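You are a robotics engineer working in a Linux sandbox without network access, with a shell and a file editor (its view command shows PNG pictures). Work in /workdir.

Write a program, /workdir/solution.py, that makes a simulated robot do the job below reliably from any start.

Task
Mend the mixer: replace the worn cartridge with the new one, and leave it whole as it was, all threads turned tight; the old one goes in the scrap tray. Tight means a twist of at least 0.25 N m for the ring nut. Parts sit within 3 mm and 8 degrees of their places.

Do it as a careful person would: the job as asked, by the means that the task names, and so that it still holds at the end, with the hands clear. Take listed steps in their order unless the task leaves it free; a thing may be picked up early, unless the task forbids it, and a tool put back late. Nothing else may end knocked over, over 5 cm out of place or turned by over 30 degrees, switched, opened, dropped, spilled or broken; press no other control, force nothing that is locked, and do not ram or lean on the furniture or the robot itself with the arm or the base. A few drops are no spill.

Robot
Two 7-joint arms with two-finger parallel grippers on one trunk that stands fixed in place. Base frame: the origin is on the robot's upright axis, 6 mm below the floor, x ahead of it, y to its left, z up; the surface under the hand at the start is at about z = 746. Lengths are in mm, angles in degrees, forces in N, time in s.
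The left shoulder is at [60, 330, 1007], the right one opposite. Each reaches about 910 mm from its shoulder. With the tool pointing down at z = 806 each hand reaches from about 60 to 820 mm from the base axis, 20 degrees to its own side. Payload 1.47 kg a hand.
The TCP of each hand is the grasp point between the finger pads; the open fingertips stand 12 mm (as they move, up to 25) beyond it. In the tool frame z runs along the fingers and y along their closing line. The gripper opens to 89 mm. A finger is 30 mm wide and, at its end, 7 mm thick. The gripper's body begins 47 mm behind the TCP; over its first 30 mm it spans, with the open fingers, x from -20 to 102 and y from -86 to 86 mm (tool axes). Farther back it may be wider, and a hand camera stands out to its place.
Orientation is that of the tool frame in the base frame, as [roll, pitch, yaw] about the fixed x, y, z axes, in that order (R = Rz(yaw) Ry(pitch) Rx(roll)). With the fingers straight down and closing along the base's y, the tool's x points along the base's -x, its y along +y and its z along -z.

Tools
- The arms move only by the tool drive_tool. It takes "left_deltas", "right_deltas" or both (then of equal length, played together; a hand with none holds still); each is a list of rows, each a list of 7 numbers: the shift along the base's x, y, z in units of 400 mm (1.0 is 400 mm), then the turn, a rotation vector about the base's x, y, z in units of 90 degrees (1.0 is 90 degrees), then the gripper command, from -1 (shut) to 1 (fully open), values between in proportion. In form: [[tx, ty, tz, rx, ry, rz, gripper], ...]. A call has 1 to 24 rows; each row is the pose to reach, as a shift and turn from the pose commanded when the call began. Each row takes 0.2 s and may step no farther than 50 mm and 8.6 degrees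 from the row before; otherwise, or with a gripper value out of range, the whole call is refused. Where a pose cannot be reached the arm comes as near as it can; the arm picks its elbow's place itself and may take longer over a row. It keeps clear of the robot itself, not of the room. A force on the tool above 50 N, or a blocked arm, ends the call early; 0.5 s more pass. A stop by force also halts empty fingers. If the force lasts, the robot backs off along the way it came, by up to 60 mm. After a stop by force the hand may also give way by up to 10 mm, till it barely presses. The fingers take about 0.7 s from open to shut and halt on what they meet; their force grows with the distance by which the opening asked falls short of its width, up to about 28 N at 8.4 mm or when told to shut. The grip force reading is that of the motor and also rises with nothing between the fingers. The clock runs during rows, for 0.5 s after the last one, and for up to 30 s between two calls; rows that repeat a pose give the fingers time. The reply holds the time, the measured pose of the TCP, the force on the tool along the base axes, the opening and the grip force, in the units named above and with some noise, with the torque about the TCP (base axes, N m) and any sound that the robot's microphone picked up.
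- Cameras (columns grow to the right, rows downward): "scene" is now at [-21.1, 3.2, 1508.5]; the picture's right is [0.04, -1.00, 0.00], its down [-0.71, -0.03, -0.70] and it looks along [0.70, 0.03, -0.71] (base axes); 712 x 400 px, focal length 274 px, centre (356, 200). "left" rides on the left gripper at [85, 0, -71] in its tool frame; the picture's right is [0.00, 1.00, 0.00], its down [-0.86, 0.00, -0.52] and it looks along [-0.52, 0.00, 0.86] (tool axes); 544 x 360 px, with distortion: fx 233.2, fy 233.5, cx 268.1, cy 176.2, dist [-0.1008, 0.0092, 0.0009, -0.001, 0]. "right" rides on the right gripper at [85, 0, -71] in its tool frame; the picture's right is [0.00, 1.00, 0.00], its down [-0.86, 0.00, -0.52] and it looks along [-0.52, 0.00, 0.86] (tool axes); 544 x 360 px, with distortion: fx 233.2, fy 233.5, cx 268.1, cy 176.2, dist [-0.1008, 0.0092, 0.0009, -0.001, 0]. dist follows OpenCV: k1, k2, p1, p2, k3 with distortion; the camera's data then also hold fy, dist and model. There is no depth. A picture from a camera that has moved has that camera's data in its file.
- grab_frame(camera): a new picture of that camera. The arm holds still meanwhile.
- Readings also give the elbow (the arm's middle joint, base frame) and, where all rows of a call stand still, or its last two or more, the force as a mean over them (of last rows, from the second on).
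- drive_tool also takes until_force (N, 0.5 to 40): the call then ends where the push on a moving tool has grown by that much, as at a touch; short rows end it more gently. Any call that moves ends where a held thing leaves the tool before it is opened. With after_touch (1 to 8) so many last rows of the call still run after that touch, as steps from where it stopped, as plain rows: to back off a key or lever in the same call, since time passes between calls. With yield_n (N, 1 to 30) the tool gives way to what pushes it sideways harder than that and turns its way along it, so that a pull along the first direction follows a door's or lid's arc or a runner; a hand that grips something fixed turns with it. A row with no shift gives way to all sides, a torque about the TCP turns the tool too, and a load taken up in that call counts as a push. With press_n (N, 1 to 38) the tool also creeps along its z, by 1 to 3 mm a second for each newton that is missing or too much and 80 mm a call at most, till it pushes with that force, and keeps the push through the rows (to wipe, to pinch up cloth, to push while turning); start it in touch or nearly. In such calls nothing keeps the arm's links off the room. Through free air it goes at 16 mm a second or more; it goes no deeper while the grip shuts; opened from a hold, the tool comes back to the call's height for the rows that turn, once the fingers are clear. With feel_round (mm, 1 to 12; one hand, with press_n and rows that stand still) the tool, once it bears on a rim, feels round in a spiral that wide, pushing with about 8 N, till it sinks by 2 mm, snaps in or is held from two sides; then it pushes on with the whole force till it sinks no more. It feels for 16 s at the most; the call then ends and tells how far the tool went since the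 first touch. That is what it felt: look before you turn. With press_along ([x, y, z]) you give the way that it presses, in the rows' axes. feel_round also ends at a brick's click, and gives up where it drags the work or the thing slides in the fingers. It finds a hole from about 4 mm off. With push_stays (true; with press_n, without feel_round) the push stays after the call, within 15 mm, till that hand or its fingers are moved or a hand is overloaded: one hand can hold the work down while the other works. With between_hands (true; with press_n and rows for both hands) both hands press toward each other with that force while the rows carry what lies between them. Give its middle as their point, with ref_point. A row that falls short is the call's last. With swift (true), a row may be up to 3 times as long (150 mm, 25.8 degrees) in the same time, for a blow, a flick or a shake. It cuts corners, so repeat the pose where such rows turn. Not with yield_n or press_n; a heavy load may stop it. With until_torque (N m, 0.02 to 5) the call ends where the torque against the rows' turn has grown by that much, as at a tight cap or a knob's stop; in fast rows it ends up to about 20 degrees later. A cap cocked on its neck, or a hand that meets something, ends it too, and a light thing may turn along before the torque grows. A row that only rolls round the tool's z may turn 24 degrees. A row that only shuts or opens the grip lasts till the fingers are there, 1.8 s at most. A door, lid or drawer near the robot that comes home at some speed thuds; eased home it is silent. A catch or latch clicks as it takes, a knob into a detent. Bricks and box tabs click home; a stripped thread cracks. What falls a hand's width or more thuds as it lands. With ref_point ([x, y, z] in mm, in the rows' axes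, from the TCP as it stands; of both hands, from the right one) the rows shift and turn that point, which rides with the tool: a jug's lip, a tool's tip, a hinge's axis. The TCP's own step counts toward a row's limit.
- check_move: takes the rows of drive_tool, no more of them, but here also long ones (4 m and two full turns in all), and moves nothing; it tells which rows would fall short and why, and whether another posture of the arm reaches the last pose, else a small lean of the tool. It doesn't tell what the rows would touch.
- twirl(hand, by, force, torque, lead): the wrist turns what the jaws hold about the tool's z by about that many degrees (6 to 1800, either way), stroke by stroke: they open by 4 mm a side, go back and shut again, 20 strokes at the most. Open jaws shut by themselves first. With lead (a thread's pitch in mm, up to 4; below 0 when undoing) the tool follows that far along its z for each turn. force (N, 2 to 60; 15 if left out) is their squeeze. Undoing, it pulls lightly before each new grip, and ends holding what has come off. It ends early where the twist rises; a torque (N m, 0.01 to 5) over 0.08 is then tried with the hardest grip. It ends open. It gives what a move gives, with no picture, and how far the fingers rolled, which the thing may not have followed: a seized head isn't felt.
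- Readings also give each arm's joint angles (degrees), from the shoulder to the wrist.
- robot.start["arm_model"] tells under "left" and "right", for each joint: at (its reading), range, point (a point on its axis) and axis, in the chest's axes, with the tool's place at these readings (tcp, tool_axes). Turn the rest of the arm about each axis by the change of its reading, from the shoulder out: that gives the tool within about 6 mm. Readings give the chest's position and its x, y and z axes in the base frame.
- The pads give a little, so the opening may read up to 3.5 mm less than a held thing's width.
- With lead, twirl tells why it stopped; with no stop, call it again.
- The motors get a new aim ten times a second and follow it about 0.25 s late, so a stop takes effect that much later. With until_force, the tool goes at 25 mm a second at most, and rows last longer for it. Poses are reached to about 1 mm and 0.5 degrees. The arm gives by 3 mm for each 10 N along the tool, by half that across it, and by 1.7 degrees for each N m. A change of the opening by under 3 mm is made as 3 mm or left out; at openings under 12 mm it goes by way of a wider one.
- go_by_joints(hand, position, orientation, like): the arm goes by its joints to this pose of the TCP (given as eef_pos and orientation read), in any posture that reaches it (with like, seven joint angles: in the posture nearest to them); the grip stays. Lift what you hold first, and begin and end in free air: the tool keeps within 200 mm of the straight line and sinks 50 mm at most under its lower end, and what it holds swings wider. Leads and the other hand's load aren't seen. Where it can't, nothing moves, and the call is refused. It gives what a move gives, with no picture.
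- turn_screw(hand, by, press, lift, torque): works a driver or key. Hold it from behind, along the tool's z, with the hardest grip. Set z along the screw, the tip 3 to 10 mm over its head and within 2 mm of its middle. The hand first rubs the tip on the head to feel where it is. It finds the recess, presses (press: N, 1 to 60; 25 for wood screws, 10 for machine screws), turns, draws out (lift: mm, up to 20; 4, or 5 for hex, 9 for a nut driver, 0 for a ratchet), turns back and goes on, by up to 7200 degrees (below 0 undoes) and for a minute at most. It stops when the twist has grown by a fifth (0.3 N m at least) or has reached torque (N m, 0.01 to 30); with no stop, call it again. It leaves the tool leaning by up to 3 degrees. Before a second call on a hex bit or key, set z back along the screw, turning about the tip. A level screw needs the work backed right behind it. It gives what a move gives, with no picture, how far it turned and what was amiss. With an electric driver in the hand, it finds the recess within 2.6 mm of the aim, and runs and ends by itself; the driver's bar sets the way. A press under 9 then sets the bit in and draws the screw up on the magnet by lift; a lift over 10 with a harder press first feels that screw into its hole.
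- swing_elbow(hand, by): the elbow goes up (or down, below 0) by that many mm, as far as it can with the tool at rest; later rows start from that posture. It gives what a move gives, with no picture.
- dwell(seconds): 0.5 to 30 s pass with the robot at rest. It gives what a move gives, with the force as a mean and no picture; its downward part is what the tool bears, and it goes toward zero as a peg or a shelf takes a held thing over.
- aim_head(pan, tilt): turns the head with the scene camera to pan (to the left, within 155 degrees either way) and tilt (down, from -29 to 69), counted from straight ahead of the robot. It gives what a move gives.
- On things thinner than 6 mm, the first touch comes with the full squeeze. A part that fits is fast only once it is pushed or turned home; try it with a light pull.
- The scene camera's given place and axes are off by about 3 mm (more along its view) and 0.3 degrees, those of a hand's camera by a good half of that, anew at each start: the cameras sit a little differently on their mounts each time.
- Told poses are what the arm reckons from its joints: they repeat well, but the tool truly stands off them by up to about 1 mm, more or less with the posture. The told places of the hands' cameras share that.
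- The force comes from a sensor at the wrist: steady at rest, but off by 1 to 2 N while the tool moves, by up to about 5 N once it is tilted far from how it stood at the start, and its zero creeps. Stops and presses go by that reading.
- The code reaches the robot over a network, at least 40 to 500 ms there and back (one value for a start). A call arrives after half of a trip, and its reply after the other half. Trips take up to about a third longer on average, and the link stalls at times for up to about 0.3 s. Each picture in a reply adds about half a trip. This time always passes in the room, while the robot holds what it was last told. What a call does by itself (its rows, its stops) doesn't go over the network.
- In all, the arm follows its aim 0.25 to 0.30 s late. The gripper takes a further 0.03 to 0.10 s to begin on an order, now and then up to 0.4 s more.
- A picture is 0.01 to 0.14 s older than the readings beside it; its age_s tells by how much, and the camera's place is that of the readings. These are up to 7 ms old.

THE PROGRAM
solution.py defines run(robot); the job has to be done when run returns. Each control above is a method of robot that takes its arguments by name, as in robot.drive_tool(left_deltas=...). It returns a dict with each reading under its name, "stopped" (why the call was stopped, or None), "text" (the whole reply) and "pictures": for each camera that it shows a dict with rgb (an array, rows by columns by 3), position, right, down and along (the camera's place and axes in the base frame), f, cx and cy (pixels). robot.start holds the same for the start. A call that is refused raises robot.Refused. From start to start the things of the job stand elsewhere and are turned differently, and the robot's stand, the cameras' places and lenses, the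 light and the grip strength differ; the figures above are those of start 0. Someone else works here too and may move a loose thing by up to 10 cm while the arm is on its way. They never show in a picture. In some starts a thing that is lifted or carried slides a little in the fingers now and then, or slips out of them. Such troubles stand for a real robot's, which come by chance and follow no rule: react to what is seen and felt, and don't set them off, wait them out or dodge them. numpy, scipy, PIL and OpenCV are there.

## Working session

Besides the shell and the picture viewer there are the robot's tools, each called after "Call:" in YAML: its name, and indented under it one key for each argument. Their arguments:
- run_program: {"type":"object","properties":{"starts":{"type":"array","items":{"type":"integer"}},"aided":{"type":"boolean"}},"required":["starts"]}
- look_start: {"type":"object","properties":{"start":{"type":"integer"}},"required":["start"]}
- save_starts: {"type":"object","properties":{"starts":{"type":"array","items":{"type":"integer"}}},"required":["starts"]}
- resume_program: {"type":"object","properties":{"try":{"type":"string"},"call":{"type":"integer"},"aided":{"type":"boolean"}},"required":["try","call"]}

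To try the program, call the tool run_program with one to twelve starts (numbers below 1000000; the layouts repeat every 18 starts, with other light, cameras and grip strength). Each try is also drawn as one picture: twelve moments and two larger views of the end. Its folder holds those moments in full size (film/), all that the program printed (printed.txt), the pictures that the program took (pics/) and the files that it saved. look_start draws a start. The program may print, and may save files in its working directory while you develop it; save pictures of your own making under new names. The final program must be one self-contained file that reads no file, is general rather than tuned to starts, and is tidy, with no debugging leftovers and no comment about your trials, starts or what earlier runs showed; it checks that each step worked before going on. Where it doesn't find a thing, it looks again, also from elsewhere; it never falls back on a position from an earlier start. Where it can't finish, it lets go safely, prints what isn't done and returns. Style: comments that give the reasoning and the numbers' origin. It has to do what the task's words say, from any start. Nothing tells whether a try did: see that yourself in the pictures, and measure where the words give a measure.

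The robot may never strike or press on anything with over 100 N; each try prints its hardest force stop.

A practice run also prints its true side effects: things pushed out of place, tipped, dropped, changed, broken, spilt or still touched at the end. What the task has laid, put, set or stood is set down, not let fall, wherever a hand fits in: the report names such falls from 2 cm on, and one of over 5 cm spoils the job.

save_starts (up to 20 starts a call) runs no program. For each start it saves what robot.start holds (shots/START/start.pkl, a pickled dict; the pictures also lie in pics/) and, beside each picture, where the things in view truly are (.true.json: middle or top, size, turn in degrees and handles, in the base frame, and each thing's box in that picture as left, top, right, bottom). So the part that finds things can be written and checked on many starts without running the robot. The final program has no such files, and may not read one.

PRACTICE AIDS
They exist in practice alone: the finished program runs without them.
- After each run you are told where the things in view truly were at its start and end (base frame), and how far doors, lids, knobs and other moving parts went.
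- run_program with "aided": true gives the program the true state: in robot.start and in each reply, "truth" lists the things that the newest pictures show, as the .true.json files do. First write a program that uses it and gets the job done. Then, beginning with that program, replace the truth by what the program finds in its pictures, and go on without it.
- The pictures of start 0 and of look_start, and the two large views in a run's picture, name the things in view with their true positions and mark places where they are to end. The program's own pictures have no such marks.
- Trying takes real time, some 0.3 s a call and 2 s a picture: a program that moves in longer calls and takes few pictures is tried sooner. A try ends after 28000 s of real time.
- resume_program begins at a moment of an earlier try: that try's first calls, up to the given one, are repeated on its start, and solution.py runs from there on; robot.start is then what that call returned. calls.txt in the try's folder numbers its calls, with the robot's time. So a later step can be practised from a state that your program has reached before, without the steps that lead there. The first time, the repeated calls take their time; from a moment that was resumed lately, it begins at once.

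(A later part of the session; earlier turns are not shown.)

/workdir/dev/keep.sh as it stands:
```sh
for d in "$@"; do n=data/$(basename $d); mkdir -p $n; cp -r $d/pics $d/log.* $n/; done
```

```bash
cd /workdir && python3 dev/brief.py 030
```

```text
== 030_start156 Stopped: no hand can get at the dome. Not done: dome to the tap; lever to the tap.  506 c226 p42  END cpu 68
 165 c 77 p14 DROPPED n dome [650.5 50.9 891.1] h-179.7 t5.1
 172 c 82 p16 find dome None m0.92 [550.7 13.9 780.9] h-179.7 t180.0 ERR [0.7 1.9 2. ] yaw 131.3 truetilt 180 
 202 c 96 p19 regard dome m0.66 d[ 0.9 -0.2 -0. ] rot[-0. 0. 0.] ERR [0.7 3.1 1.6] yaw 90.3 truetilt 90 
 231 c107 p19 hand_over dome None 
 247 c114 p21 find dome None m0.90 [ 490. -129.9 780.9] h-179.8 t180.0 
 310 c140 p24 hand_over dome None 
 360 c163 p28 DROPPED v dome [519.6 -56. 843.5] h173.1 t86.1
 368 c168 p30 find dome None m0.64 [550.2 -22.9 771. ] h-60.0 t90.0 ERR [0.2 1.6 2. ] yaw 180.0 truetilt 90 
 387 c174 p32 check dome True m0.43 [547.4 -19.2 771. ] h-58.3 t90.0 ERR [-3. 5.1 2. ] yaw -178.3 truetilt 90 
 434 c200 p36 DROPPED n dome [564.2 -7.3 890.9] h-81.1 t1.9
 441 c205 p38 find dome None m0.52 [591.3 62.3 771. ] h-91.0 t90.0 ERR [-213.4 203.2 2. ] yaw -64.0 truetilt 90 
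 480 c218 p40 spot dome False m0.52 [591.3 62.3 771. ] h-91.0 t90.0 ERR [-213.4 203.2 2. ] yaw -64.0 truetilt 90 
 490 c222 p42 find dome None m0.66 [709.5 56.8 771. ] h-79.9 t90.0 ERR [-98.6 197.4 2. ] yaw -52.9 truetilt 90 (6s cpu)
 490 c222 p42 push_out dome None (7s cpu)
 490 c222 p42 push_out dome RAISED Trouble('no hand can get at the dome')
 490 c222 p42 rearrange dome RAISED Trouble('no hand can get at the dome')
 490 c222 p42 advance dome RAISED Trouble('no hand can get at the dome')
 490 c222 p42 bring dome RAISED Trouble('no hand can get at the dome')
== 030_start157  1201 c570 p94  END cpu 180
 165 c 80 p14 DROPPED n dome [706.3 196.6 887.3] h-176.6 t1.9
 173 c 85 p16 find dome None m0.81 [619.3 263.7 776.8] h-176.6 t180.0 
 233 c112 p19 hand_over dome None 
 273 c131 p23 DROPPED v dome [487.6 92. 835.3] h163.0 t79.7
 282 c136 p25 find dome None m0.86 [486.4 168.2 776.8] h163.0 t180.0 
 335 c159 p28 hand_over dome None 
 379 c182 p32 DROPPED n dome [490.1 117. 887. ] h-176.4 t6.3
 386 c187 p34 find dome None m0.83 [411.7 105.7 776.8] h-176.4 t180.0 
 439 c210 p37 hand_over dome None 
 484 c233 p41 DROPPED h dome [705.8 195.7 883.8] h-176.6 t0.0
 491 c238 p43 find dome None m0.73 [706.4 195.1 824.4] h-176.6 t0.0 ERR [ 0.4 0.1 -0.6] yaw 165.4 truetilt 0 (4s cpu)
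 545 c275 p46 pick_up lever False 
 566 c289 p48 DROPPED n lever [647.1 331.3 887.7] h73.4 t1.2
 575 c294 p50 find lever None m0.67 [661.4 366.2 740.9] h60.8 t0.0 ERR [-0.3 -1.2 0.4] yaw 0.8 truetilt 0 (23s cpu)
 624 c310 p52 DROPPED v lever [520. 272.9 840.6] h1.4 t89.5
 635 c316 p54 find lever None m0.74 [490.1 350.3 768.6] h24.5 t180.0 ERR [-0.3 -1.6 1. ] yaw 179.5 truetilt 177 (9s cpu)
 650 c319 p55 check lever True m0.54 [491. 349.6 768.6] h27.4 t180.0 ERR [ 0. -0.9 1. ] yaw -177.6 truetilt 177 
 654 c322 p56 check lever True m0.47 [491.5 349.7 768.6] h28.0 t180.0 ERR [ 0.3 -0.6 1. ] yaw -177.0 truetilt 177 
 670 c332 p57 regard lever m0.50 d[-7.2 0.3 6.8] rot[-0. 2.9 0.4] ERR [-0.6 -5. -5.9] yaw -88.3 truetilt 89 
 698 c343 p57 hand_over lever None 
 721 c353 p59 check lever True m0.71 [491.8 114.4 740.9] h-86.4 t0.0 ERR [ 31.7 -28.9 0.4] yaw 91.6 truetilt 0 
 733 c357 p60 pick_up lever False 
 756 c371 p62 DROPPED n lever [599.7 154.6 887.4] h-177.5 t1.6
 763 c376 p64 find lever None m0.83 [655.6 111.2 769.2] h21.4 t168.9 ERR [-0.2 -0.8 1.1] yaw 179.4 truetilt 165 (18s cpu)
 789 c379 p65 check lever True m0.67 [655. 111.2 769.2] h21.2 t168.9 ERR [-0.7 -0.9 1.1] yaw 179.2 truetilt 165 
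 792 c382 p66 check lever True m0.52 [655. 111.5 769.2] h20.9 t168.9 ERR [-0.6 -0.6 1.1] yaw 178.9 truetilt 165 
 810 c392 p67 regard lever m0.60 d[-0. -0.1 -0. ] rot[ 0. 0. -0.5] ERR [ 0.6 2.6 -1.3] yaw 81.0 truetilt 87 
 837 c403 p67 hand_over lever None 
 877 c423 p71 DROPPED n lever [547.9 135.5 886.8] h-177.1 t0.7
 884 c428 p73 find lever None m0.85 [589.2 137.3 766. ] h-1.5 t170.1 ERR [ 0.5 -1.4 -0.4] yaw 179.5 truetilt 172 (15s cpu)
 906 c431 p74 check lever True m0.59 [588.1 137.5 766. ] h-0.6 t170.1 ERR [-0.5 -0.6 -0.4] yaw -179.6 truetilt 172 
 910 c434 p75 check lever True m0.46 [587.8 137.7 766. ] h-0.4 t170.1 ERR [-0.8 -0.3 -0.4] yaw -179.4 truetilt 172 
 925 c443 p76 regard lever m0.51 d[-1.8 -0.1 -0.6] rot[0.1 4.9 3. ] ERR [-1. 2.1 2.2] yaw -81.7 truetilt 89 
 953 c455 p76 hand_over lever None 
 972 c464 p78 check lever True m0.77 [490.8 114. 740.9] h51.1 t0.0 ERR [48.2 24.8 0.4] yaw -132.9 truetilt 0 
 988 c469 p79 check lever True m0.64 [491.1 113.9 740.9] h107.7 t0.0 ERR [21.2 29.8 0.4] yaw -76.3 truetilt 0 
 988 c469 p79 pick_up lever False 
 992 c471 p80 pick_up lever False 
 992 c471 p80 bring lever RAISED Trouble('the lever does not get to the tap')
1002 c476 p82 check lever True m0.79 [491.2 113.6 740.9] h95.7 t0.0 ERR [27.2 30.8 0.4] yaw -88.3 truetilt 0 
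1018 c485 p82 DROPPED h lever [706. 195.9 883.6] h-176.7 t0.2
1026 c490 p84 find lever None m0.70 [692. 99.2 768.6] h-61.4 t180.0 ERR [-1. 1.5 1. ] yaw 178.6 truetilt 177 (29s cpu)
1064 c494 p85 check lever True m0.56 [689.5 97.7 768.6] h-55.8 t180.0 ERR [-1. 1.4 1. ] yaw -175.8 truetilt 177 
1067 c497 p86 check lever True m0.45 [690.2 97.6 768.6] h-55.1 t180.0 ERR [-0. 1.6 1. ] yaw -175.1 truetilt 177 
1082 c506 p87 regard lever m0.56 d[-1. 0.1 1.1] rot[0. 3.3 0.2] ERR [-0. -0.9 -2.8] yaw -90.4 truetilt 89 
1109 c517 p87 hand_over lever None 
1128 c526 p89 check lever True m0.78 [493.6 113.4 740.9] h46.5 t0.0 ERR [50.8 22.6 0.4] yaw -135.5 truetilt 0 
1141 c530 p90 pick_up lever False 
1173 c549 p93 said: felt: [-0.2, 0.2, -12.0] | : it sank and bears again, or is held from two sides; the commanded pose is now
== 030_start158 Stopped: no hand can get at the lever. Not done: lever to the tap.  825 c380 p69  END cpu 192
 159 c 75 p14 DROPPED n dome [681.9 117. 869.9] h-173.1 t5.5
 166 c 80 p16 find dome None m0.74 [783.3 296.5 764.9] h-173.1 t180.0 ERR [-0.7 1.5 0.1] yaw 39.9 truetilt 180 
 186 c 87 p18 check dome True m0.42 [781.7 296.2 764.9] h-173.1 t180.0 ERR [-2.3 1.2 0.1] yaw 39.9 truetilt 180 
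 230 c108 p19 hand_over dome None 
 273 c129 p23 DROPPED v dome [519.3 -15.2 825.2] h155.3 t74.5
 281 c134 p25 find dome None m0.93 [514.5 63.8 764.9] h155.3 t180.0 ERR [-0.5 1.8 0.1] yaw -90.7 truetilt 180 
 336 c160 p28 hand_over dome None 
 376 c183 p32 DROPPED n dome [605. 39.8 869.1] h-173.1 t5.1
 383 c188 p34 find dome None m0.73 [703.9 5.1 731.2] h-173.1 t0.0 ERR [-1.1 2.1 0.1] yaw -70.1 truetilt 0 
 407 c203 p36 DROPPED h dome [719.3 104.3 866.1] h-173.0 t0.1
 415 c208 p38 find dome None m0.76 [718.9 103.9 809.6] h-173.0 t0.0 ERR [-0.1 0.9 -0.6] yaw -65.0 truetilt 0 (4s cpu)
 471 c247 p42 DROPPED n lever [669.7 246.9 851. ] h-173.7 t5.5
 478 c252 p44 find lever None m0.85 [733.2 224.9 752.4] h-24.3 t175.2 ERR [-0.7 1.4 -2. ] yaw 179.7 truetilt 177 (26s cpu)
 510 c255 p45 check lever True m0.40 [731.7 223.7 752.4] h-23.5 t175.2 ERR [-2.1 0.6 -2. ] yaw -179.5 truetilt 177 
 513 c258 p46 check lever True m0.52 [731. 223. 752.4] h-23.6 t175.2 ERR [-2.8 -0.1 -2. ] yaw -179.6 truetilt 177 
 526 c265 p47 regard lever m0.63 d[-0. -0.1 -0. ] rot[0. 0. 0.6] ERR [ 0.4 2.1 -0.5] yaw 93.1 truetilt 92 
 553 c276 p47 hand_over lever None 
 594 c296 p51 DROPPED v lever [520. -14.2 825.6] h156.6 t75.8
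 602 c301 p53 find lever None m0.75 [547.2 -38.7 731.2] h115.6 t0.0 ERR [-0.6 1.1 -0.1] yaw 0.6 truetilt 0 (21s cpu)
 641 c313 p55 DROPPED n lever [576.4 -16.6 869.4] h128.4 t0.4
 648 c318 p57 find lever None m0.77 [ 552.4 -123.4 731.2] h-109.9 t0.0 ERR [ 0. 2.8 -0.1] yaw 0.1 truetilt 0 (23s cpu)
 692 c333 p59 DROPPED n lever [630.4 -17.8 869. ] h-139.4 t0.5
 700 c338 p61 find lever None m0.85 [ 673.8 -182.9 731.2] h123.3 t0.0 ERR [ 0.7 1. -0.1] yaw -0.7 truetilt 0 (24s cpu)
 740 c345 p63 check lever True m0.83 [ 674.2 -184. 731.2] h-150.3 t0.0 ERR [ -7.6 -36.6 -0.1] yaw 85.7 truetilt 0 
 753 c353 p64 regard lever m0.71 d[-7.9 -0.3 -2.3] rot[ 0.2 1.5 15.9] ERR [3.2 1.8 1.5] yaw 2.0 truetilt 0 
 785 c371 p67 DROPPED h lever [719.2 103.9 866.5] h-173.4 t0.4
 792 c376 p69 find lever None m0.67 [873.2 -38.2 750.8] h-12.8 t90.0 ERR [ 366.7 -243.9 4. ] yaw 70.2 truetilt 177 (24s cpu)
 792 c376 p69 push_out lever RAISED Trouble('no hand can get at the lever')
 792 c376 p69 rearrange lever RAISED Trouble('no hand can get at the lever')
 792 c376 p69 advance lever RAISED Trouble('no hand can get at the lever')
 792 c376 p69 bring lever RAISED Trouble('no hand can get at the lever')
```

```bash
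cd /workdir && wc -l src/* && cat src/00_geometry.py src/20_view.py
```

```text
  113 src/00_geometry.py
  222 src/20_view.py
  240 src/30_things.py
  170 src/40_hand.py
  555 src/50_job.py
 1300 total
"""Replaces the worn cartridge of a mixer tap.

Lever, dome, stop ring and ring nut come off and are parked on the table, the worn cartridge goes into the scrap
tray, the new one into the tap, and the four parts go back. Every thing is found by laying its outline over the hand
cameras' pictures: on the table before it is gripped, and again in the fingers before it is put anywhere.
Lengths are in mm, angles in degrees, forces in N; poses are 4 x 4 matrices.
"""
import collections
import contextlib
import itertools
import math
from functools import cache, cached_property

import cv2
import numpy as np
from numpy.linalg import inv, norm
from scipy.linalg import expm
from scipy.spatial.transform import Rotation

X, Y, UP = np.eye(3)


class Trouble(Exception):
    """A step failed and the program knows no way on."""


class Lost(Exception):
    """The carried part has left the fingers."""


# ------------------------------------------------------------------------------------------------ geometry

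def wrap(angle):
    return (angle + 180.0) % 360.0 - 180.0


def bearing(vector):
    return math.degrees(math.atan2(vector[1], vector[0]))


def at(xy, z):
    return np.array([xy[0], xy[1], z], float)


def frame(place=(0, 0, 0), axes=np.eye(3)):
    pose = np.eye(4)
    pose[:3, :3], pose[:3, 3] = axes, place
    return pose


def turn(rotvec, about=(0, 0, 0)):
    axes = Rotation.from_rotvec(rotvec, degrees=True).as_matrix()
    return frame(about - axes @ about, axes)


def rotvec_of(pose):
    return Rotation.from_matrix(pose[:3, :3]).as_rotvec(degrees=True)


def swing_between(start, end):
    """The least turn that takes one direction into another."""
    return Rotation.align_vectors([end], [start])[0].as_rotvec(degrees=True)


def place_of(pose):
    return pose[:3, 3].copy()


def heading_of(pose):
    return bearing(pose[:3, 0])


def tilt_of(pose):
    return math.degrees(math.acos(np.clip(pose[2, 2], -1, 1)))


def raised(pose, by):
    return frame(by * UP) @ pose


def moved(pose, points):
    return np.asarray(points, float) @ pose[:3, :3].T + pose[:3, 3]


def apart(a, b):
    """Level distance between two poses."""
    return norm(a[:2, 3] - b[:2, 3])


def standing(place, heading=0.0):
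    return frame(place) @ turn(heading * UP)


def tool_pose(place, heading, lean=0.0):
    """Fingers down with the camera's side toward `heading`; `lean` tips the camera's side up."""
    return standing(place, heading) @ turn(-lean * Y) @ turn(180 * X)


# The ways in which a fit may change a pose, each scaled to how far off the pose is likely to be.

def slide(by):
    return frame(by) - np.eye(4)


def swing(rotvec, about):
    cross = np.cross(np.eye(3), np.radians(rotvec))
    return frame(-cross @ about, np.eye(3) + cross) - np.eye(4)


def grow(share, about):
    return frame(-share * about, (1 + share) * np.eye(3)) - np.eye(4)


# ------------------------------------------------------------------------------------------------ pictures

def tip_reach(opening):
    """How far the fingertips stand beyond the TCP: they swing on 55 mm links (12 mm open, 25 at most)."""
    return math.sqrt(55.0 ** 2 - ((opening - 18.0) / 2) ** 2) - 30.1


def disc(across):
    return cv2.getStructuringElement(cv2.MORPH_ELLIPSE, (across, across))


def camera_pose(picture):
    return frame(picture['position'], np.column_stack([picture[axis] for axis in ('right', 'down', 'along')]))


class View:
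    """A hand camera's picture, with the tool's pose, the camera's place on the tool and the fingers' opening."""

    def __init__(self, picture, tool, mount, opening):
        self.rgb, self.tool, self.opening = picture['rgb'], tool, opening
        self.camera = tool @ mount
        self.eye = place_of(self.camera)
        self.focal = np.array([picture['f'], picture.get('fy', picture['f'])])
        self.centre = np.array([picture['cx'], picture['cy']])
        self.dist = picture.get('dist', np.zeros(5))
        self.rows, self.columns = self.rgb.shape[:2]

    def project(self, points):
        local = moved(inv(self.camera), points)
        x, y = np.moveaxis(local[..., :2] / np.maximum(local[..., 2:], 1.0), -1, 0)
        k1, k2, p1, p2, k3 = self.dist
        r2 = np.minimum(x * x + y * y, 4.0)
        radial = 1 + r2 * (k1 + r2 * (k2 + r2 * k3)) + 2 * (p1 * y + p2 * x)
        return np.stack([x * radial + p2 * r2, y * radial + p1 * r2], -1) * self.focal + self.centre

    def index(self, pixels):
        """Row and column of the nearest pixel; what falls outside the picture lands on its border."""
        column, row = np.moveaxis(np.rint(np.clip(pixels, 0, [self.columns - 1, self.rows - 1])).astype(int), -1, 0)
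        return row, column

    @cached_property
    def cover(self):
        """0 where the room shows, 1 on the fingers and their links, 2 on the gripper's body and the border."""
        cover = np.zeros((self.rows, self.columns), np.uint8)
        half, tip = self.opening / 2, tip_reach(self.opening)
        for side in (-1, 1):
            corners = [(17, half - 2, tip + 1), (17, half + 10, tip + 1), (-16, half - 2, tip), (-16, half - 2, -70),
                       (16, half + 22, tip - 44), (16, 64 + half / 2, -55), (0, 64 + half / 2, -70)]
            pixels = self.project(moved(self.tool, np.multiply(corners, [1, side, 1])))
            cv2.fillPoly(cover, [np.int32(pixels[[1, 0, 2, 3, 6, 5, 4]])], 1)
        cover[-36:] = cover[:3] = cover[:, :3] = cover[:, -3:] = 2
        return cover

    def shows(self, points):
        """Which points the gripper leaves in sight. The camera sits midway, so no finger hides what is between them."""
        between = np.abs(moved(inv(self.tool), points)[..., 1]) < self.opening / 2 - 0.5
        return self.cover[self.index(self.project(points))] <= between

    @cached_property
    def hues(self):
        """Log red/green and log blue/green, less the camera's colour cast as the grey gripper body shows it."""
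        tones = np.log(cv2.GaussianBlur(self.rgb.astype(np.float32), (0, 0), 1.0) + 4)
        hues = tones[..., ::2] - tones[..., 1:2]
        middle = self.columns // 2
        return hues - np.median(hues[-6:, middle - 60:middle + 60], axis=(0, 1))

    @cached_property
    def slopes(self):
        """The colour gradient's products xx, xy, yy, in units of the picture's grain (most of it is bare table)."""
        smooth = cv2.GaussianBlur(self.rgb.astype(np.float32), (0, 0), 0.8)
        light = cv2.GaussianBlur(smooth, (0, 0), 6) + 25                   # so that edges in the shade count too
        dx, dy = (cv2.Scharr(smooth, cv2.CV_32F, *order) / light for order in ((1, 0), (0, 1)))
        slopes = np.dstack([(dx * dx).sum(2), (dx * dy).sum(2), (dy * dy).sum(2)])
        return slopes / max(np.percentile(slopes[::3, ::3, 0] + slopes[::3, ::3, 2], 40), 0.02)

    @cached_property
    def bare(self):
        """Where the bare table shows: the largest patch that has the commonest hue and no edges."""
        calm = (cv2.GaussianBlur(self.slopes[..., 0] + self.slopes[..., 2], (0, 0), 1.2) < 8) & (self.cover == 0)
        wood = np.median(self.hues[calm], axis=0)
        alike = norm(cv2.GaussianBlur(self.hues, (0, 0), 1.5) - wood, axis=2) < 0.12 + 0.55 * norm(wood)
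        patches = cv2.morphologyEx(np.uint8(calm & alike), cv2.MORPH_OPEN, np.ones((5, 5)))
        labels = cv2.connectedComponents(patches, connectivity=4)[1]
        return labels == 1 + np.argmax(np.bincount(labels.ravel(), minlength=2)[1:])

    def steepness(self, pixels, normals):
        """How strong an edge runs across each normal, for a row of pixels per normal."""
        xx, xy, yy = np.moveaxis(cv2.remap(self.slopes, np.float32(pixels), None, cv2.INTER_CUBIC), -1, 0)
        nx, ny = normals[:, :1], normals[:, 1:]
        across = xx * nx * nx + 2 * xy * nx * ny + yy * ny * ny
        return np.sqrt(np.maximum(across - 2 * (xx + yy - across), 0))

    @cached_property
    def edge_maps(self):
        """For each of 12 directions, near 1 within a pixel or two of a thin edge that runs that way."""
        xx, xy, yy = np.moveaxis(self.slopes, -1, 0)
        angle, size = np.arctan2(2 * xy, xx - yy) / 2, np.sqrt(np.hypot(2 * xy, xx - yy))
        thin = cv2.Canny(np.int16(20 * size * np.cos(angle)), np.int16(20 * size * np.sin(angle)), 40, 70, L2gradient=True)
        worth = (thin > 0) * np.minimum(size / 6, 1)
        maps = [worth * np.clip(4 * np.cos(2 * (angle - k * math.pi / 12)) - 2.6, 0, 1) for k in range(12)]
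        return np.array([cv2.GaussianBlur(cv2.dilate(m, np.ones((3, 3))), (0, 0), 0.8) for m in maps], np.float16)


class Shape:
    """A thing's form about the middle of its foot: a turned profile (radius, height; from the foot outward, up and
    inward again) and blocks along its x (from x, to x, half width, bottom, top, rise toward the far end)."""

    SPACING = 2.5
    RAY = np.cumsum(np.linspace(0.8, 4.5, 45))

    def __init__(self, profile=(), blocks=(), lines=(), scale=1.0):
        self.profile = scale * np.array(profile, float).reshape(-1, 2)
        self.blocks = scale * np.array(blocks, float).reshape(-1, 6)
        lines = list(scale * np.array(lines, float))
        for x0, x1, half, z0, z1, rise in self.blocks:
            corners = np.array([(x, y, z + up) for x, up in ((x0, 0), (x1, rise)) for y in (-half, half) for z in (z0, z1)])
            lines += [corners[[k, k + bit]] for k in range(8) for bit in (1, 2, 4) if not k & bit]
        self.creases = [self.line(*ends) for ends in lines]
        self.bends = []                                                    # gentle ones, which show only as contour
        for before, corner, after in zip(np.roll(self.profile, 1, 0), self.profile, np.roll(self.profile, -1, 0)):
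            if abs(wrap(bearing(after - corner) - bearing(corner - before))) < 40:
                self.bends.append((self.rim(*corner), corner - before, after - corner))
            elif corner[0] > 0:
                self.creases.append(self.rim(*corner))
        self.points = np.vstack(self.creases + [rim for rim, _, _ in self.bends])[:, :3]
        self.section = np.zeros((800, 400), np.uint8)                      # the profile's area, 5 cells to the mm
        if len(self.profile):
            cv2.fillPoly(self.section, [np.int32(np.rint(5 * self.profile + [0, 1]))], 1)
            self.section = cv2.erode(self.section, np.ones((5, 5)))

    def line(self, start, end):
        count = max(1, round(norm(end - start) / self.SPACING))
        shares = (np.arange(count)[:, None] + 0.5) / count
        return np.hstack([start + shares * (end - start), np.tile((end - start) / norm(end - start), (count, 1))])

    def rim(self, radius, height):
        angles = np.linspace(0, 2 * math.pi, 4 * math.ceil(math.pi / 2 * radius / self.SPACING), endpoint=False)
        cos, sin = np.cos(angles), np.sin(angles)
        return np.column_stack([radius * cos, radius * sin, 0 * cos + height, -sin, cos, 0 * cos])

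    def holds(self, points):
        x, y, z = np.moveaxis(points, -1, 0)
        inside = self.section[np.clip(5 * z + 1.5, 0, 799).astype(int), np.clip(5 * np.hypot(x, y) + 0.5, 0, 399).astype(int)] > 0
        for x0, x1, half, z0, z1, rise in self.blocks:
            level = z - rise * (x - x0) / (x1 - x0)
            inside |= np.min([x - x0, x1 - x, half - np.abs(y), level - z0, z1 - level], axis=0) > 0.15
        return inside

    def outline(self, pose, view):
        """The creases and the round walls' contours that the view can see: points and their normals in the picture."""
        eye = moved(inv(pose), view.eye)
        pieces = list(self.creases)
        for rim, *walls in self.bends:
            sight = eye - rim[:, :3]
            outward = (sight[:, :2] * rim[:, :2]).sum(1) / norm(rim[0, :2])
            faces = [dz * outward > dr * sight[:, 2] for dr, dz in walls]
            pieces.append(rim[faces[0] != faces[1]])
        for (r0, z0), (r1, z1) in zip(self.profile, self.profile[1:]):
            cos = (r0 + (r1 - r0) * (eye[2] - z0) / (z1 - z0)) / max(norm(eye[:2]), 1e-6) if z1 > z0 else 2
            if abs(cos) < 1:
                for angle in math.atan2(eye[1], eye[0]) + math.acos(cos) * np.array([-1, 1]):
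                    way = np.array([math.cos(angle), math.sin(angle)])
                    pieces.append(self.line(at(r0 * way, z0), at(r1 * way, z1)))
        points, tangents = np.hsplit(np.vstack(pieces), 2)
        sights = (eye - points) / norm(eye - points, axis=1, keepdims=True)
        seen = ~self.holds(points[:, None] + self.RAY[:, None] * sights[:, None]).any(1) & view.shows(moved(pose, points))
        points, ahead = moved(pose, points[seen]), moved(pose, points[seen] + tangents[seen])
        along = view.project(ahead) - view.project(points)
        return points, along[:, ::-1] * [1, -1] / (norm(along, axis=1, keepdims=True) + 1e-9)

    def scores(self, pose, view, shifts):
        """For each shift of the pose: the outline's points on edges of the picture, less those that miss."""
        points, normals = self.outline(pose, view)
        ways = np.rint(np.arctan2(normals[:, 1], normals[:, 0]) * 12 / math.pi).astype(int) % 12
        hits = view.edge_maps[(ways, *view.index(view.project(points + shifts[:, None])))]
        return hits.sum(1, dtype=float) - 0.3 * len(points)

    def fit(self, pose, views, freedoms, reaches=(4, 3, 2, 2, 1.5)):
        """Draws the outline onto the nearest edges, looking `reaches` pixels to either side in turn.
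        Gives the pose and the share of the outline that has an edge within a pixel."""
        freedoms, amounts, start = np.array(freedoms), np.zeros(len(freedoms)), pose
        for reach in reaches:
            offsets = np.arange(-reach, reach + 0.01, 0.125)
            rates, gaps, weights = [], [], []
            for view in views:
                points, normals = self.outline(pose, view)
                if not len(points):
                    continue
                pixels = view.project(points)
                steep = view.steepness(pixels[:, None] + offsets[:, None] * normals[:, None], normals)
                peaks = (steep[:, 1:-1] >= steep[:, :-2]) & (steep[:, 1:-1] > steep[:, 2:])
                worth = peaks * np.maximum(steep[:, 1:-1] - 1.5, 0)
                best = np.argmax(np.sqrt(worth) * np.exp(-(offsets[1:-1] / reach) ** 2), axis=1)
                gaps.append(offsets[1:-1][best])
                weights.append(np.minimum(worth[np.arange(len(best)), best] / 3, 1))
                nudged = np.array([view.project(points + 0.01 * moved(way, points)) for way in freedoms])
                rates.append(100 * ((nudged - pixels) * normals).sum(2).T)
            if not rates:
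                return pose, 0.0
            rates, gaps, weights = np.vstack(rates), np.hstack(gaps), np.hstack(weights)
            step = np.zeros(len(freedoms))
            for _ in range(5):
                trust = weights / (1 + ((gaps - rates @ step) / (0.3 * reach)) ** 2)
                step = np.linalg.solve(rates.T * trust @ rates + np.eye(len(step)), rates.T @ (trust * gaps) - amounts)
            amounts += step
            pose = expm(np.tensordot(amounts, freedoms, 1)) @ start
        return pose, float((weights * (np.abs(gaps - rates @ step) < 1)).sum() / (len(gaps) + 5))


# The contour of the fully open fingers as their camera sees it, in the tool's axes.
FINGERS = Shape(lines=[np.multiply(ends, [1, side, 1]) for side in (-1, 1) for ends in (
    ((11, 44.4, 10.4), (-11, 44.4, 10.4)), ((-14.1, 44.4, 5), (-14.1, 44.4, -28)),
    ((15, 46.5, 10.5), (15, 51, 10.5)), ((15, 52, 8), (15, 52, -3)))])


def true_mount(view):
    """The camera sits some mm off its told place; the open fingers in its picture show by how much."""
    view.cover = np.zeros_like(view.cover)
    seen, match = FINGERS.fit(view.tool, [view], [slide(6 * axis) for axis in (X, Y, UP)], (12, 9, 6, 4, 3, 2, 2))
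    return inv(seen) @ view.camera if match > 0.7 else None
```

```bash
cd /workdir && cat src/30_things.py
```

```text
# ------------------------------------------------------------------------------------------------ things

# Hues as the lowest and the highest (log red/green, log blue/green).
SLATE, BLUE = ((-1, 0.08), (-0.02, 1)), ((-2, 0.3), (-0.12, 2))
YELLOW, BRASS = ((-0.2, -4), (0.6, -0.55)), ((-0.1, -4), (0.7, -0.35))
RED, BROWN, CHROME = ((0.3, -0.25), (3, 0.9)), ((0.05, -0.8), (0.6, -0.05)), ((-0.2, -0.1), (0.1, 0.3))

# The tap's drawing, for a lever hub of 40 mm; all its parts scale together.
SIDES = (-1, 1)
TAP = dict(
    profile=[(0, 3.7), (26, 3.7), (25.6, 40), (24.7, 79.3), (19, 79.3), (19, 95), (0, 95)],
    blocks=[(-53.1, 53.1, 67.3, 0, 3.7, 0), (24, 114, 12.3, 43, 50.2, 11)])
WHOLE_TAP = dict(
    profile=TAP['profile'][:4] + [(24.7, 102), (23.8, 107), (21, 111), (20, 114.5), (20, 131), (17.4, 138.3), (6.6, 138.3),
                                  (6.6, 138.4), (0, 138.4)],
    blocks=TAP['blocks'] + [(19, 76.7, 9.2, 130.5, 133.5, 7.6)])
LEVER = dict(
    profile=[(0, 0.1), (6.3, 0.1), (6.3, 0), (19.5, 0), (20.1, 17.3), (17.4, 23.8), (6.6, 23.8), (6.6, 23.9), (0, 23.9)],
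    blocks=[(19, 76.4, 9.3, 16, 18.6, 8)])
DOME = dict(profile=[(22.7, 0), (25, 0), (25, 23), (24.3, 27), (20.8, 31), (16, 34.3), (12.2, 34.5), (13.5, 30), (21, 19)])
RING = dict(profile=[(12.5, 0), (16, 0), (16, 7.8), (12.5, 7.8)])
NUT = dict(profile=[(19, 0), (22.3, 0), (22.3, 14.5), (12, 14.5), (12, 12.6), (19, 12.6)])
CARTRIDGE = dict(
    profile=[(0, 0), (15.9, 0), (15.9, 7), (16, 7), (16.4, 35.4), (11.3, 35), (11.3, 52), (0, 52)],
    blocks=[(-4.2, 4.2, 4.2, 52, 69.7, 0), (16, 19.2, 2.8, 22.8, 34, 0)])
# The tray's rim, outside and inside, without its rounded corners.
TRAY = dict(lines=[((side * x, -38, 27), (side * x, 38, 27)) for side in SIDES for x in (62.5, 59)]
            + [((-52, side * y, 27), (52, side * y, 27)) for side in SIDES for y in (48, 44.5)])


class Thing:
    """Something known by its outline and by the hue of a circle (radius, height) on it."""

    def __init__(self, name, form, hues, circle, headings, scale=1.0):
        self.name, self.hues, self.headings = name, hues, headings
        self.shape = Shape(**form, scale=scale)
        self.circle = self.shape.rim(*np.multiply(circle, scale))[:, :3]
        self.pose = None

    def coloured(self, view):
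        return cv2.inRange(view.hues, *np.float32(self.hues)) > 0

    def rests(self):
        """The ways it can rest on the table, about the origin."""
        heading = 0 if self.pose is None else heading_of(self.pose)
        return [turn((heading + more) * UP) for more in self.headings]

    def guesses(self, view, places):
        """Poses that it may have, judged by one picture."""
        return [pose for pose, match in [self.search(view, places, self.rests())] if match > 0.3]

    def play(self, pose):
        """More ways in which a guess may be off."""
        return []

    def fit(self, pose, views, more=(), reaches=(4, 3, 2, 2, 1.5)):
        """Slides and turns it on the table (and in `more` ways). Gives the pose and how well it matches, 0 to 1."""
        freedoms = [slide(5 * X), slide(5 * Y), *more]
        if len(self.headings) > 1 or 45 < tilt_of(pose) < 135:
            freedoms.append(swing(8 * UP, place_of(pose)))
        pose, match = self.shape.fit(pose, views, freedoms, reaches)
        view = views[-1]
        share = self.coloured(view)[view.index(view.project(moved(pose, self.circle)))].mean()
        return pose, match * min(1.0, 0.4 + 2 * share)

    def search(self, view, places, rests):
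        """The best match in a picture among these places, and how good it is."""
        radius, height = self.circle[0, 0], self.circle[0, 2]
        span = int(2.5 * radius * view.focal[0] / max(view.eye[2] - places[0, 2] - height, 80))
        dense = cv2.blur(np.float32(self.coloured(view) & ~view.bare & (view.cover == 0)), (span, span))
        dense[view.cover > 0] = 0
        places = places[dense[view.index(view.project(places + height * UP))] > 0.25]
        # The outline changes with the angle of view, so it is drawn anew for each tile of places.
        tiles = np.unique((places - places[:1])[:, :2] // (40 + 2 * radius), axis=0, return_inverse=True)[1].ravel()
        guesses = []
        for tile in set(tiles):
            group = places[tiles == tile]
            middle = group.mean(0)
            for rest in rests:
                scores = self.shape.scores(frame(middle) @ rest, view, group - middle)
                guesses.append((scores.max(), frame(group[scores.argmax()]) @ rest))
        guesses.sort(key=lambda guess: -guess[0])
        return max((self.fit(pose, [view]) for _, pose in guesses[:8]), key=lambda found: found[1], default=(None, 0.0))


class Tray(Thing):
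    def __init__(self):
        super().__init__('scrap tray', TRAY, YELLOW, (35, 15), range(0, 180, 6))

    def fit(self, pose, views, more=(), reaches=(6, 4, 3, 2, 2, 1.5)):
        """Its length and its width may each be some percent off the drawing."""
        stretches = [pose @ np.diag(shares) @ inv(pose) for shares in 0.01 * np.eye(4)[:2]]
        pose, match = super().fit(pose, views, [*more, *stretches], reaches)
        return standing(place_of(pose), heading_of(pose)), match


class Part(Thing):
    """A part of the tap. seat: its foot's height in the tap; width: across the wall that is gripped; band: how far over
    its foot the pads begin; laid: how far over its seat it may stop when it has slid on freely; lean: how far the tool
    may lean on it at the tap; pressed_at: the opening at which the fingertips fit its top; rolls: how it may lie."""

    def __init__(self, name, form, hues, circle, scale, fixing, seat, width, band, laid, lean,
                 headings=(0,), pressed_at=0, rolls=(0,)):
        super().__init__(name, form, hues, circle, headings, scale)
        self.seat, self.width, self.band, self.laid = np.multiply([seat, width, band, laid], scale)
        self.fixing, self.lean, self.pressed_at, self.rolls = fixing, lean, pressed_at, rolls
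        self.span = self.width + 11                                         # the opening that clears it
        self.radius, self.tall = self.shape.profile.max(0)[0], self.shape.points[:, 2].max()
        self.home = self.grip = None

    def faces(self):
        """Resting on its foot, on its side and on its top."""
        return [np.eye(4), frame((self.band, 0, self.radius)) @ turn(-90 * Y), raised(turn(180 * X), self.tall)]

    def guesses(self, view, places):
        """It may have fallen on another face, or back on the tap. A plain ring is the same either way up."""
        upright, lying, upturned = self.faces()
        finds = [self.search(view, places, [turn(heading * UP) @ lying @ turn(roll * UP)
                                            for heading in range(0, 360, 9) for roll in self.rolls])]
        if self.fixing != 'none':
            finds.append(self.search(view, places, [rest @ upturned for rest in self.rests()]))
        if self.pose is not None and apart(self.pose, self.home) < 80:
            finds.append(self.search(view, place_of(self.home) + np.outer(np.arange(45), UP), self.rests()))
        return super().guesses(view, places) + [pose for pose, match in finds if match > 0.3]

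    def play(self, pose):
        return [slide(3 * UP), swing(3 * X, place_of(pose)), swing(3 * Y, place_of(pose))]

    def grip_from(self, side, lean, band):
        """The tool's pose on the part. The more it leans, the nearer the pads' lowest corner comes to the axis."""
        tool, sign = tool_pose((0, 0, 0), 0, lean), math.copysign(1, lean)
        corner = moved(tool, (-15 * sign, 0, tip_reach(self.width)))
        out = sign * np.interp(abs(lean), (5, 30, 62, 90), (-15, -7, -1.5, 12))
        return turn(side * UP) @ frame((out, 0, band) - corner) @ tool

    @cached_property
    def all_grips(self):
        """Grips with a cost: from the top, deep or shallow, and from the foot. Steep ones stand a fallen part up."""
        kinds = [(0, np.eye(4), self.band), (20, self.faces()[2], self.tall - 11)]
        if self.tall > 20:
            kinds.append((25, np.eye(4), 10))
        leans = {sign * lean for sign in SIDES for lean in (0, 5, 10, 15, 20, 28, 40, 62, 90)}
        grips = [(cost, end @ self.grip_from(side, lean, band))
                 for cost, end, band in kinds for side in range(0, 360, 10) for lean in leans]
        return [(cost, grip) for cost, grip in grips if not gripper_meets(moved(inv(grip), self.shape.points), self.width + 4)]

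    def grips(self, from_tap, to_tap):
        """Those that serve at the tap, if it comes from there or goes there. To unscrew, the tool stands upright."""
        lean = 0 if from_tap and self.fixing == 'thread' else self.lean if from_tap or to_tap else 180
        return [(cost, grip) for cost, grip in self.all_grips if tilt_of(grip) > 179 - lean]

    def second_grips(self, first):
        """Upright grips from the top that leave room for a hand that holds the part by the grip `first`."""
        fingers = moved(first, gripper_points(round(self.width)))
        return [grip for cost, grip in self.all_grips
                if not cost and tilt_of(grip) > 179 and not gripper_meets(moved(inv(grip), fingers), self.width, 3.5)]

    def passing_grips(self):
        return [(cost, grip) for cost, grip in self.all_grips if tilt_of(grip) < 91 and self.second_grips(grip)]


class Cartridge(Part):
    def __init__(self, name, hues, scale):
        super().__init__(name, CARTRIDGE, hues, (12, 30), scale, 'lug', 59.2, 22.9, 38.3, 33.5, 20, range(0, 90, 15))

    def fit(self, pose, views, more=(), reaches=(4, 3, 2, 2, 1.5)):
        """The square stem matches at each quarter turn; the lug tells which is right."""
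        pose, _ = super().fit(pose, views, more, reaches)
        pose = max((pose @ turn(quarter * UP) for quarter in (0, 90, 180, 270)),
                   key=lambda turned: sum(self.shape.scores(turned, view, np.zeros((1, 3)))[0] for view in views))
        return super().fit(pose, views, more, (2, 1.5))

    def grips(self, from_tap, to_tap):
        """On its way into the tap the camera has to see the lug."""
        grips = [(cost, grip, to_tap * abs(heading_of(grip))) for cost, grip in super().grips(from_tap, to_tap)]
        return [(cost + 0.2 * off, grip) for cost, grip, off in grips if off < 55]


def make_parts(scale):
    return (Part('lever', LEVER, CHROME, (12, 22), scale, 'snap', 114.5, 40.0, 2.5, 5, 15, range(0, 360, 5), rolls=(-98, 98)),
            Part('dome', DOME, CHROME, (18, 31), scale, 'snap', 79.3, 49.3, 2.5, 5, 15, pressed_at=22),
            Part('stop ring', RING, RED, (14, 6), scale, 'none', 99.3, 31.2, 1.0, 3, 5),
            Part('ring nut', NUT, BRASS, (17, 13), scale, 'thread', 85.0, 44.0, 1.8, 7.5, 10),
            Cartridge('worn cartridge', BROWN, scale), Cartridge('new cartridge', BLUE, scale))


class Table:
    """A map of the table within the arms' reach: where it is bare, and how high things stand on it."""

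    CELL, CORNER, CELLS = 3.0, np.array([280.0, -660.0]), (270, 440)

    def __init__(self):
        self.level = 746.0                    # the task's figure, good to about 10 mm till the tap is measured
        self.known = np.zeros(self.CELLS, np.uint8)
        self.things = []

    def places(self, where):
        cells = np.argwhere(where)
        return np.column_stack([self.CORNER + self.CELL * cells, np.full(len(cells), self.level)])

    def index(self, points):
        cells = np.clip(np.rint((points[..., :2] - self.CORNER) / self.CELL).astype(int), 0, np.subtract(self.CELLS, 1))
        return cells[..., 0], cells[..., 1]

    def distance_from(self, where):
        return self.CELL * cv2.distanceTransform(np.uint8(where == 0), cv2.DIST_L2, 5)

    def chart(self, views):
        """A cell is bare if any view shows it so; the others may have had something in the way."""
        places = self.places(np.ones(self.CELLS))
        bare = np.any([view.bare[view.index(view.project(places))] for view in views], axis=0)
        self.known = cv2.morphologyEx(np.uint8(bare.reshape(self.CELLS)), cv2.MORPH_CLOSE, np.ones((5, 5)))

    def top(self, unseen):
        """The places where something may stand: known ones, and those up to `unseen` mm from them."""
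        return self.places(self.distance_from(self.known) < unseen)

    def enter(self, thing):
        """What a found thing and its shadow cover is no longer unknown."""
        self.things.append(thing)
        hull = cv2.convexHull(np.int32(np.column_stack(self.index(moved(thing.pose, thing.shape.points))[::-1])))
        self.known |= self.distance_from(cv2.fillConvexPoly(np.zeros_like(self.known), hull, 1)) < 12

    def relief(self, without=()):
        """Heights over the table, 3 mm too wide and too high. What is unknown is taken to rise away from the robot
        as the instruction card does: at 70 degrees, to 270 mm."""
        heights = np.zeros(self.CELLS, np.float32)
        for row in range(1, self.CELLS[0]):
            heights[row] = np.where(self.known[row], 0, np.minimum(heights[row - 1] + 2.75 * self.CELL, 270))
        for thing in self.things:
            if thing.pose is not None and thing not in without:
                points, edges = moved(thing.pose, thing.shape.points), np.zeros_like(heights)
                np.maximum.at(edges, self.index(points), points[:, 2] - self.level + 3)
                heights = np.maximum(heights, cv2.morphologyEx(edges, cv2.MORPH_CLOSE, disc(11)))
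        return cv2.dilate(heights, disc(3))

    def clearance(self, points, relief):
        return (points[:, 2] - self.level - relief[self.index(points)]).min()
```

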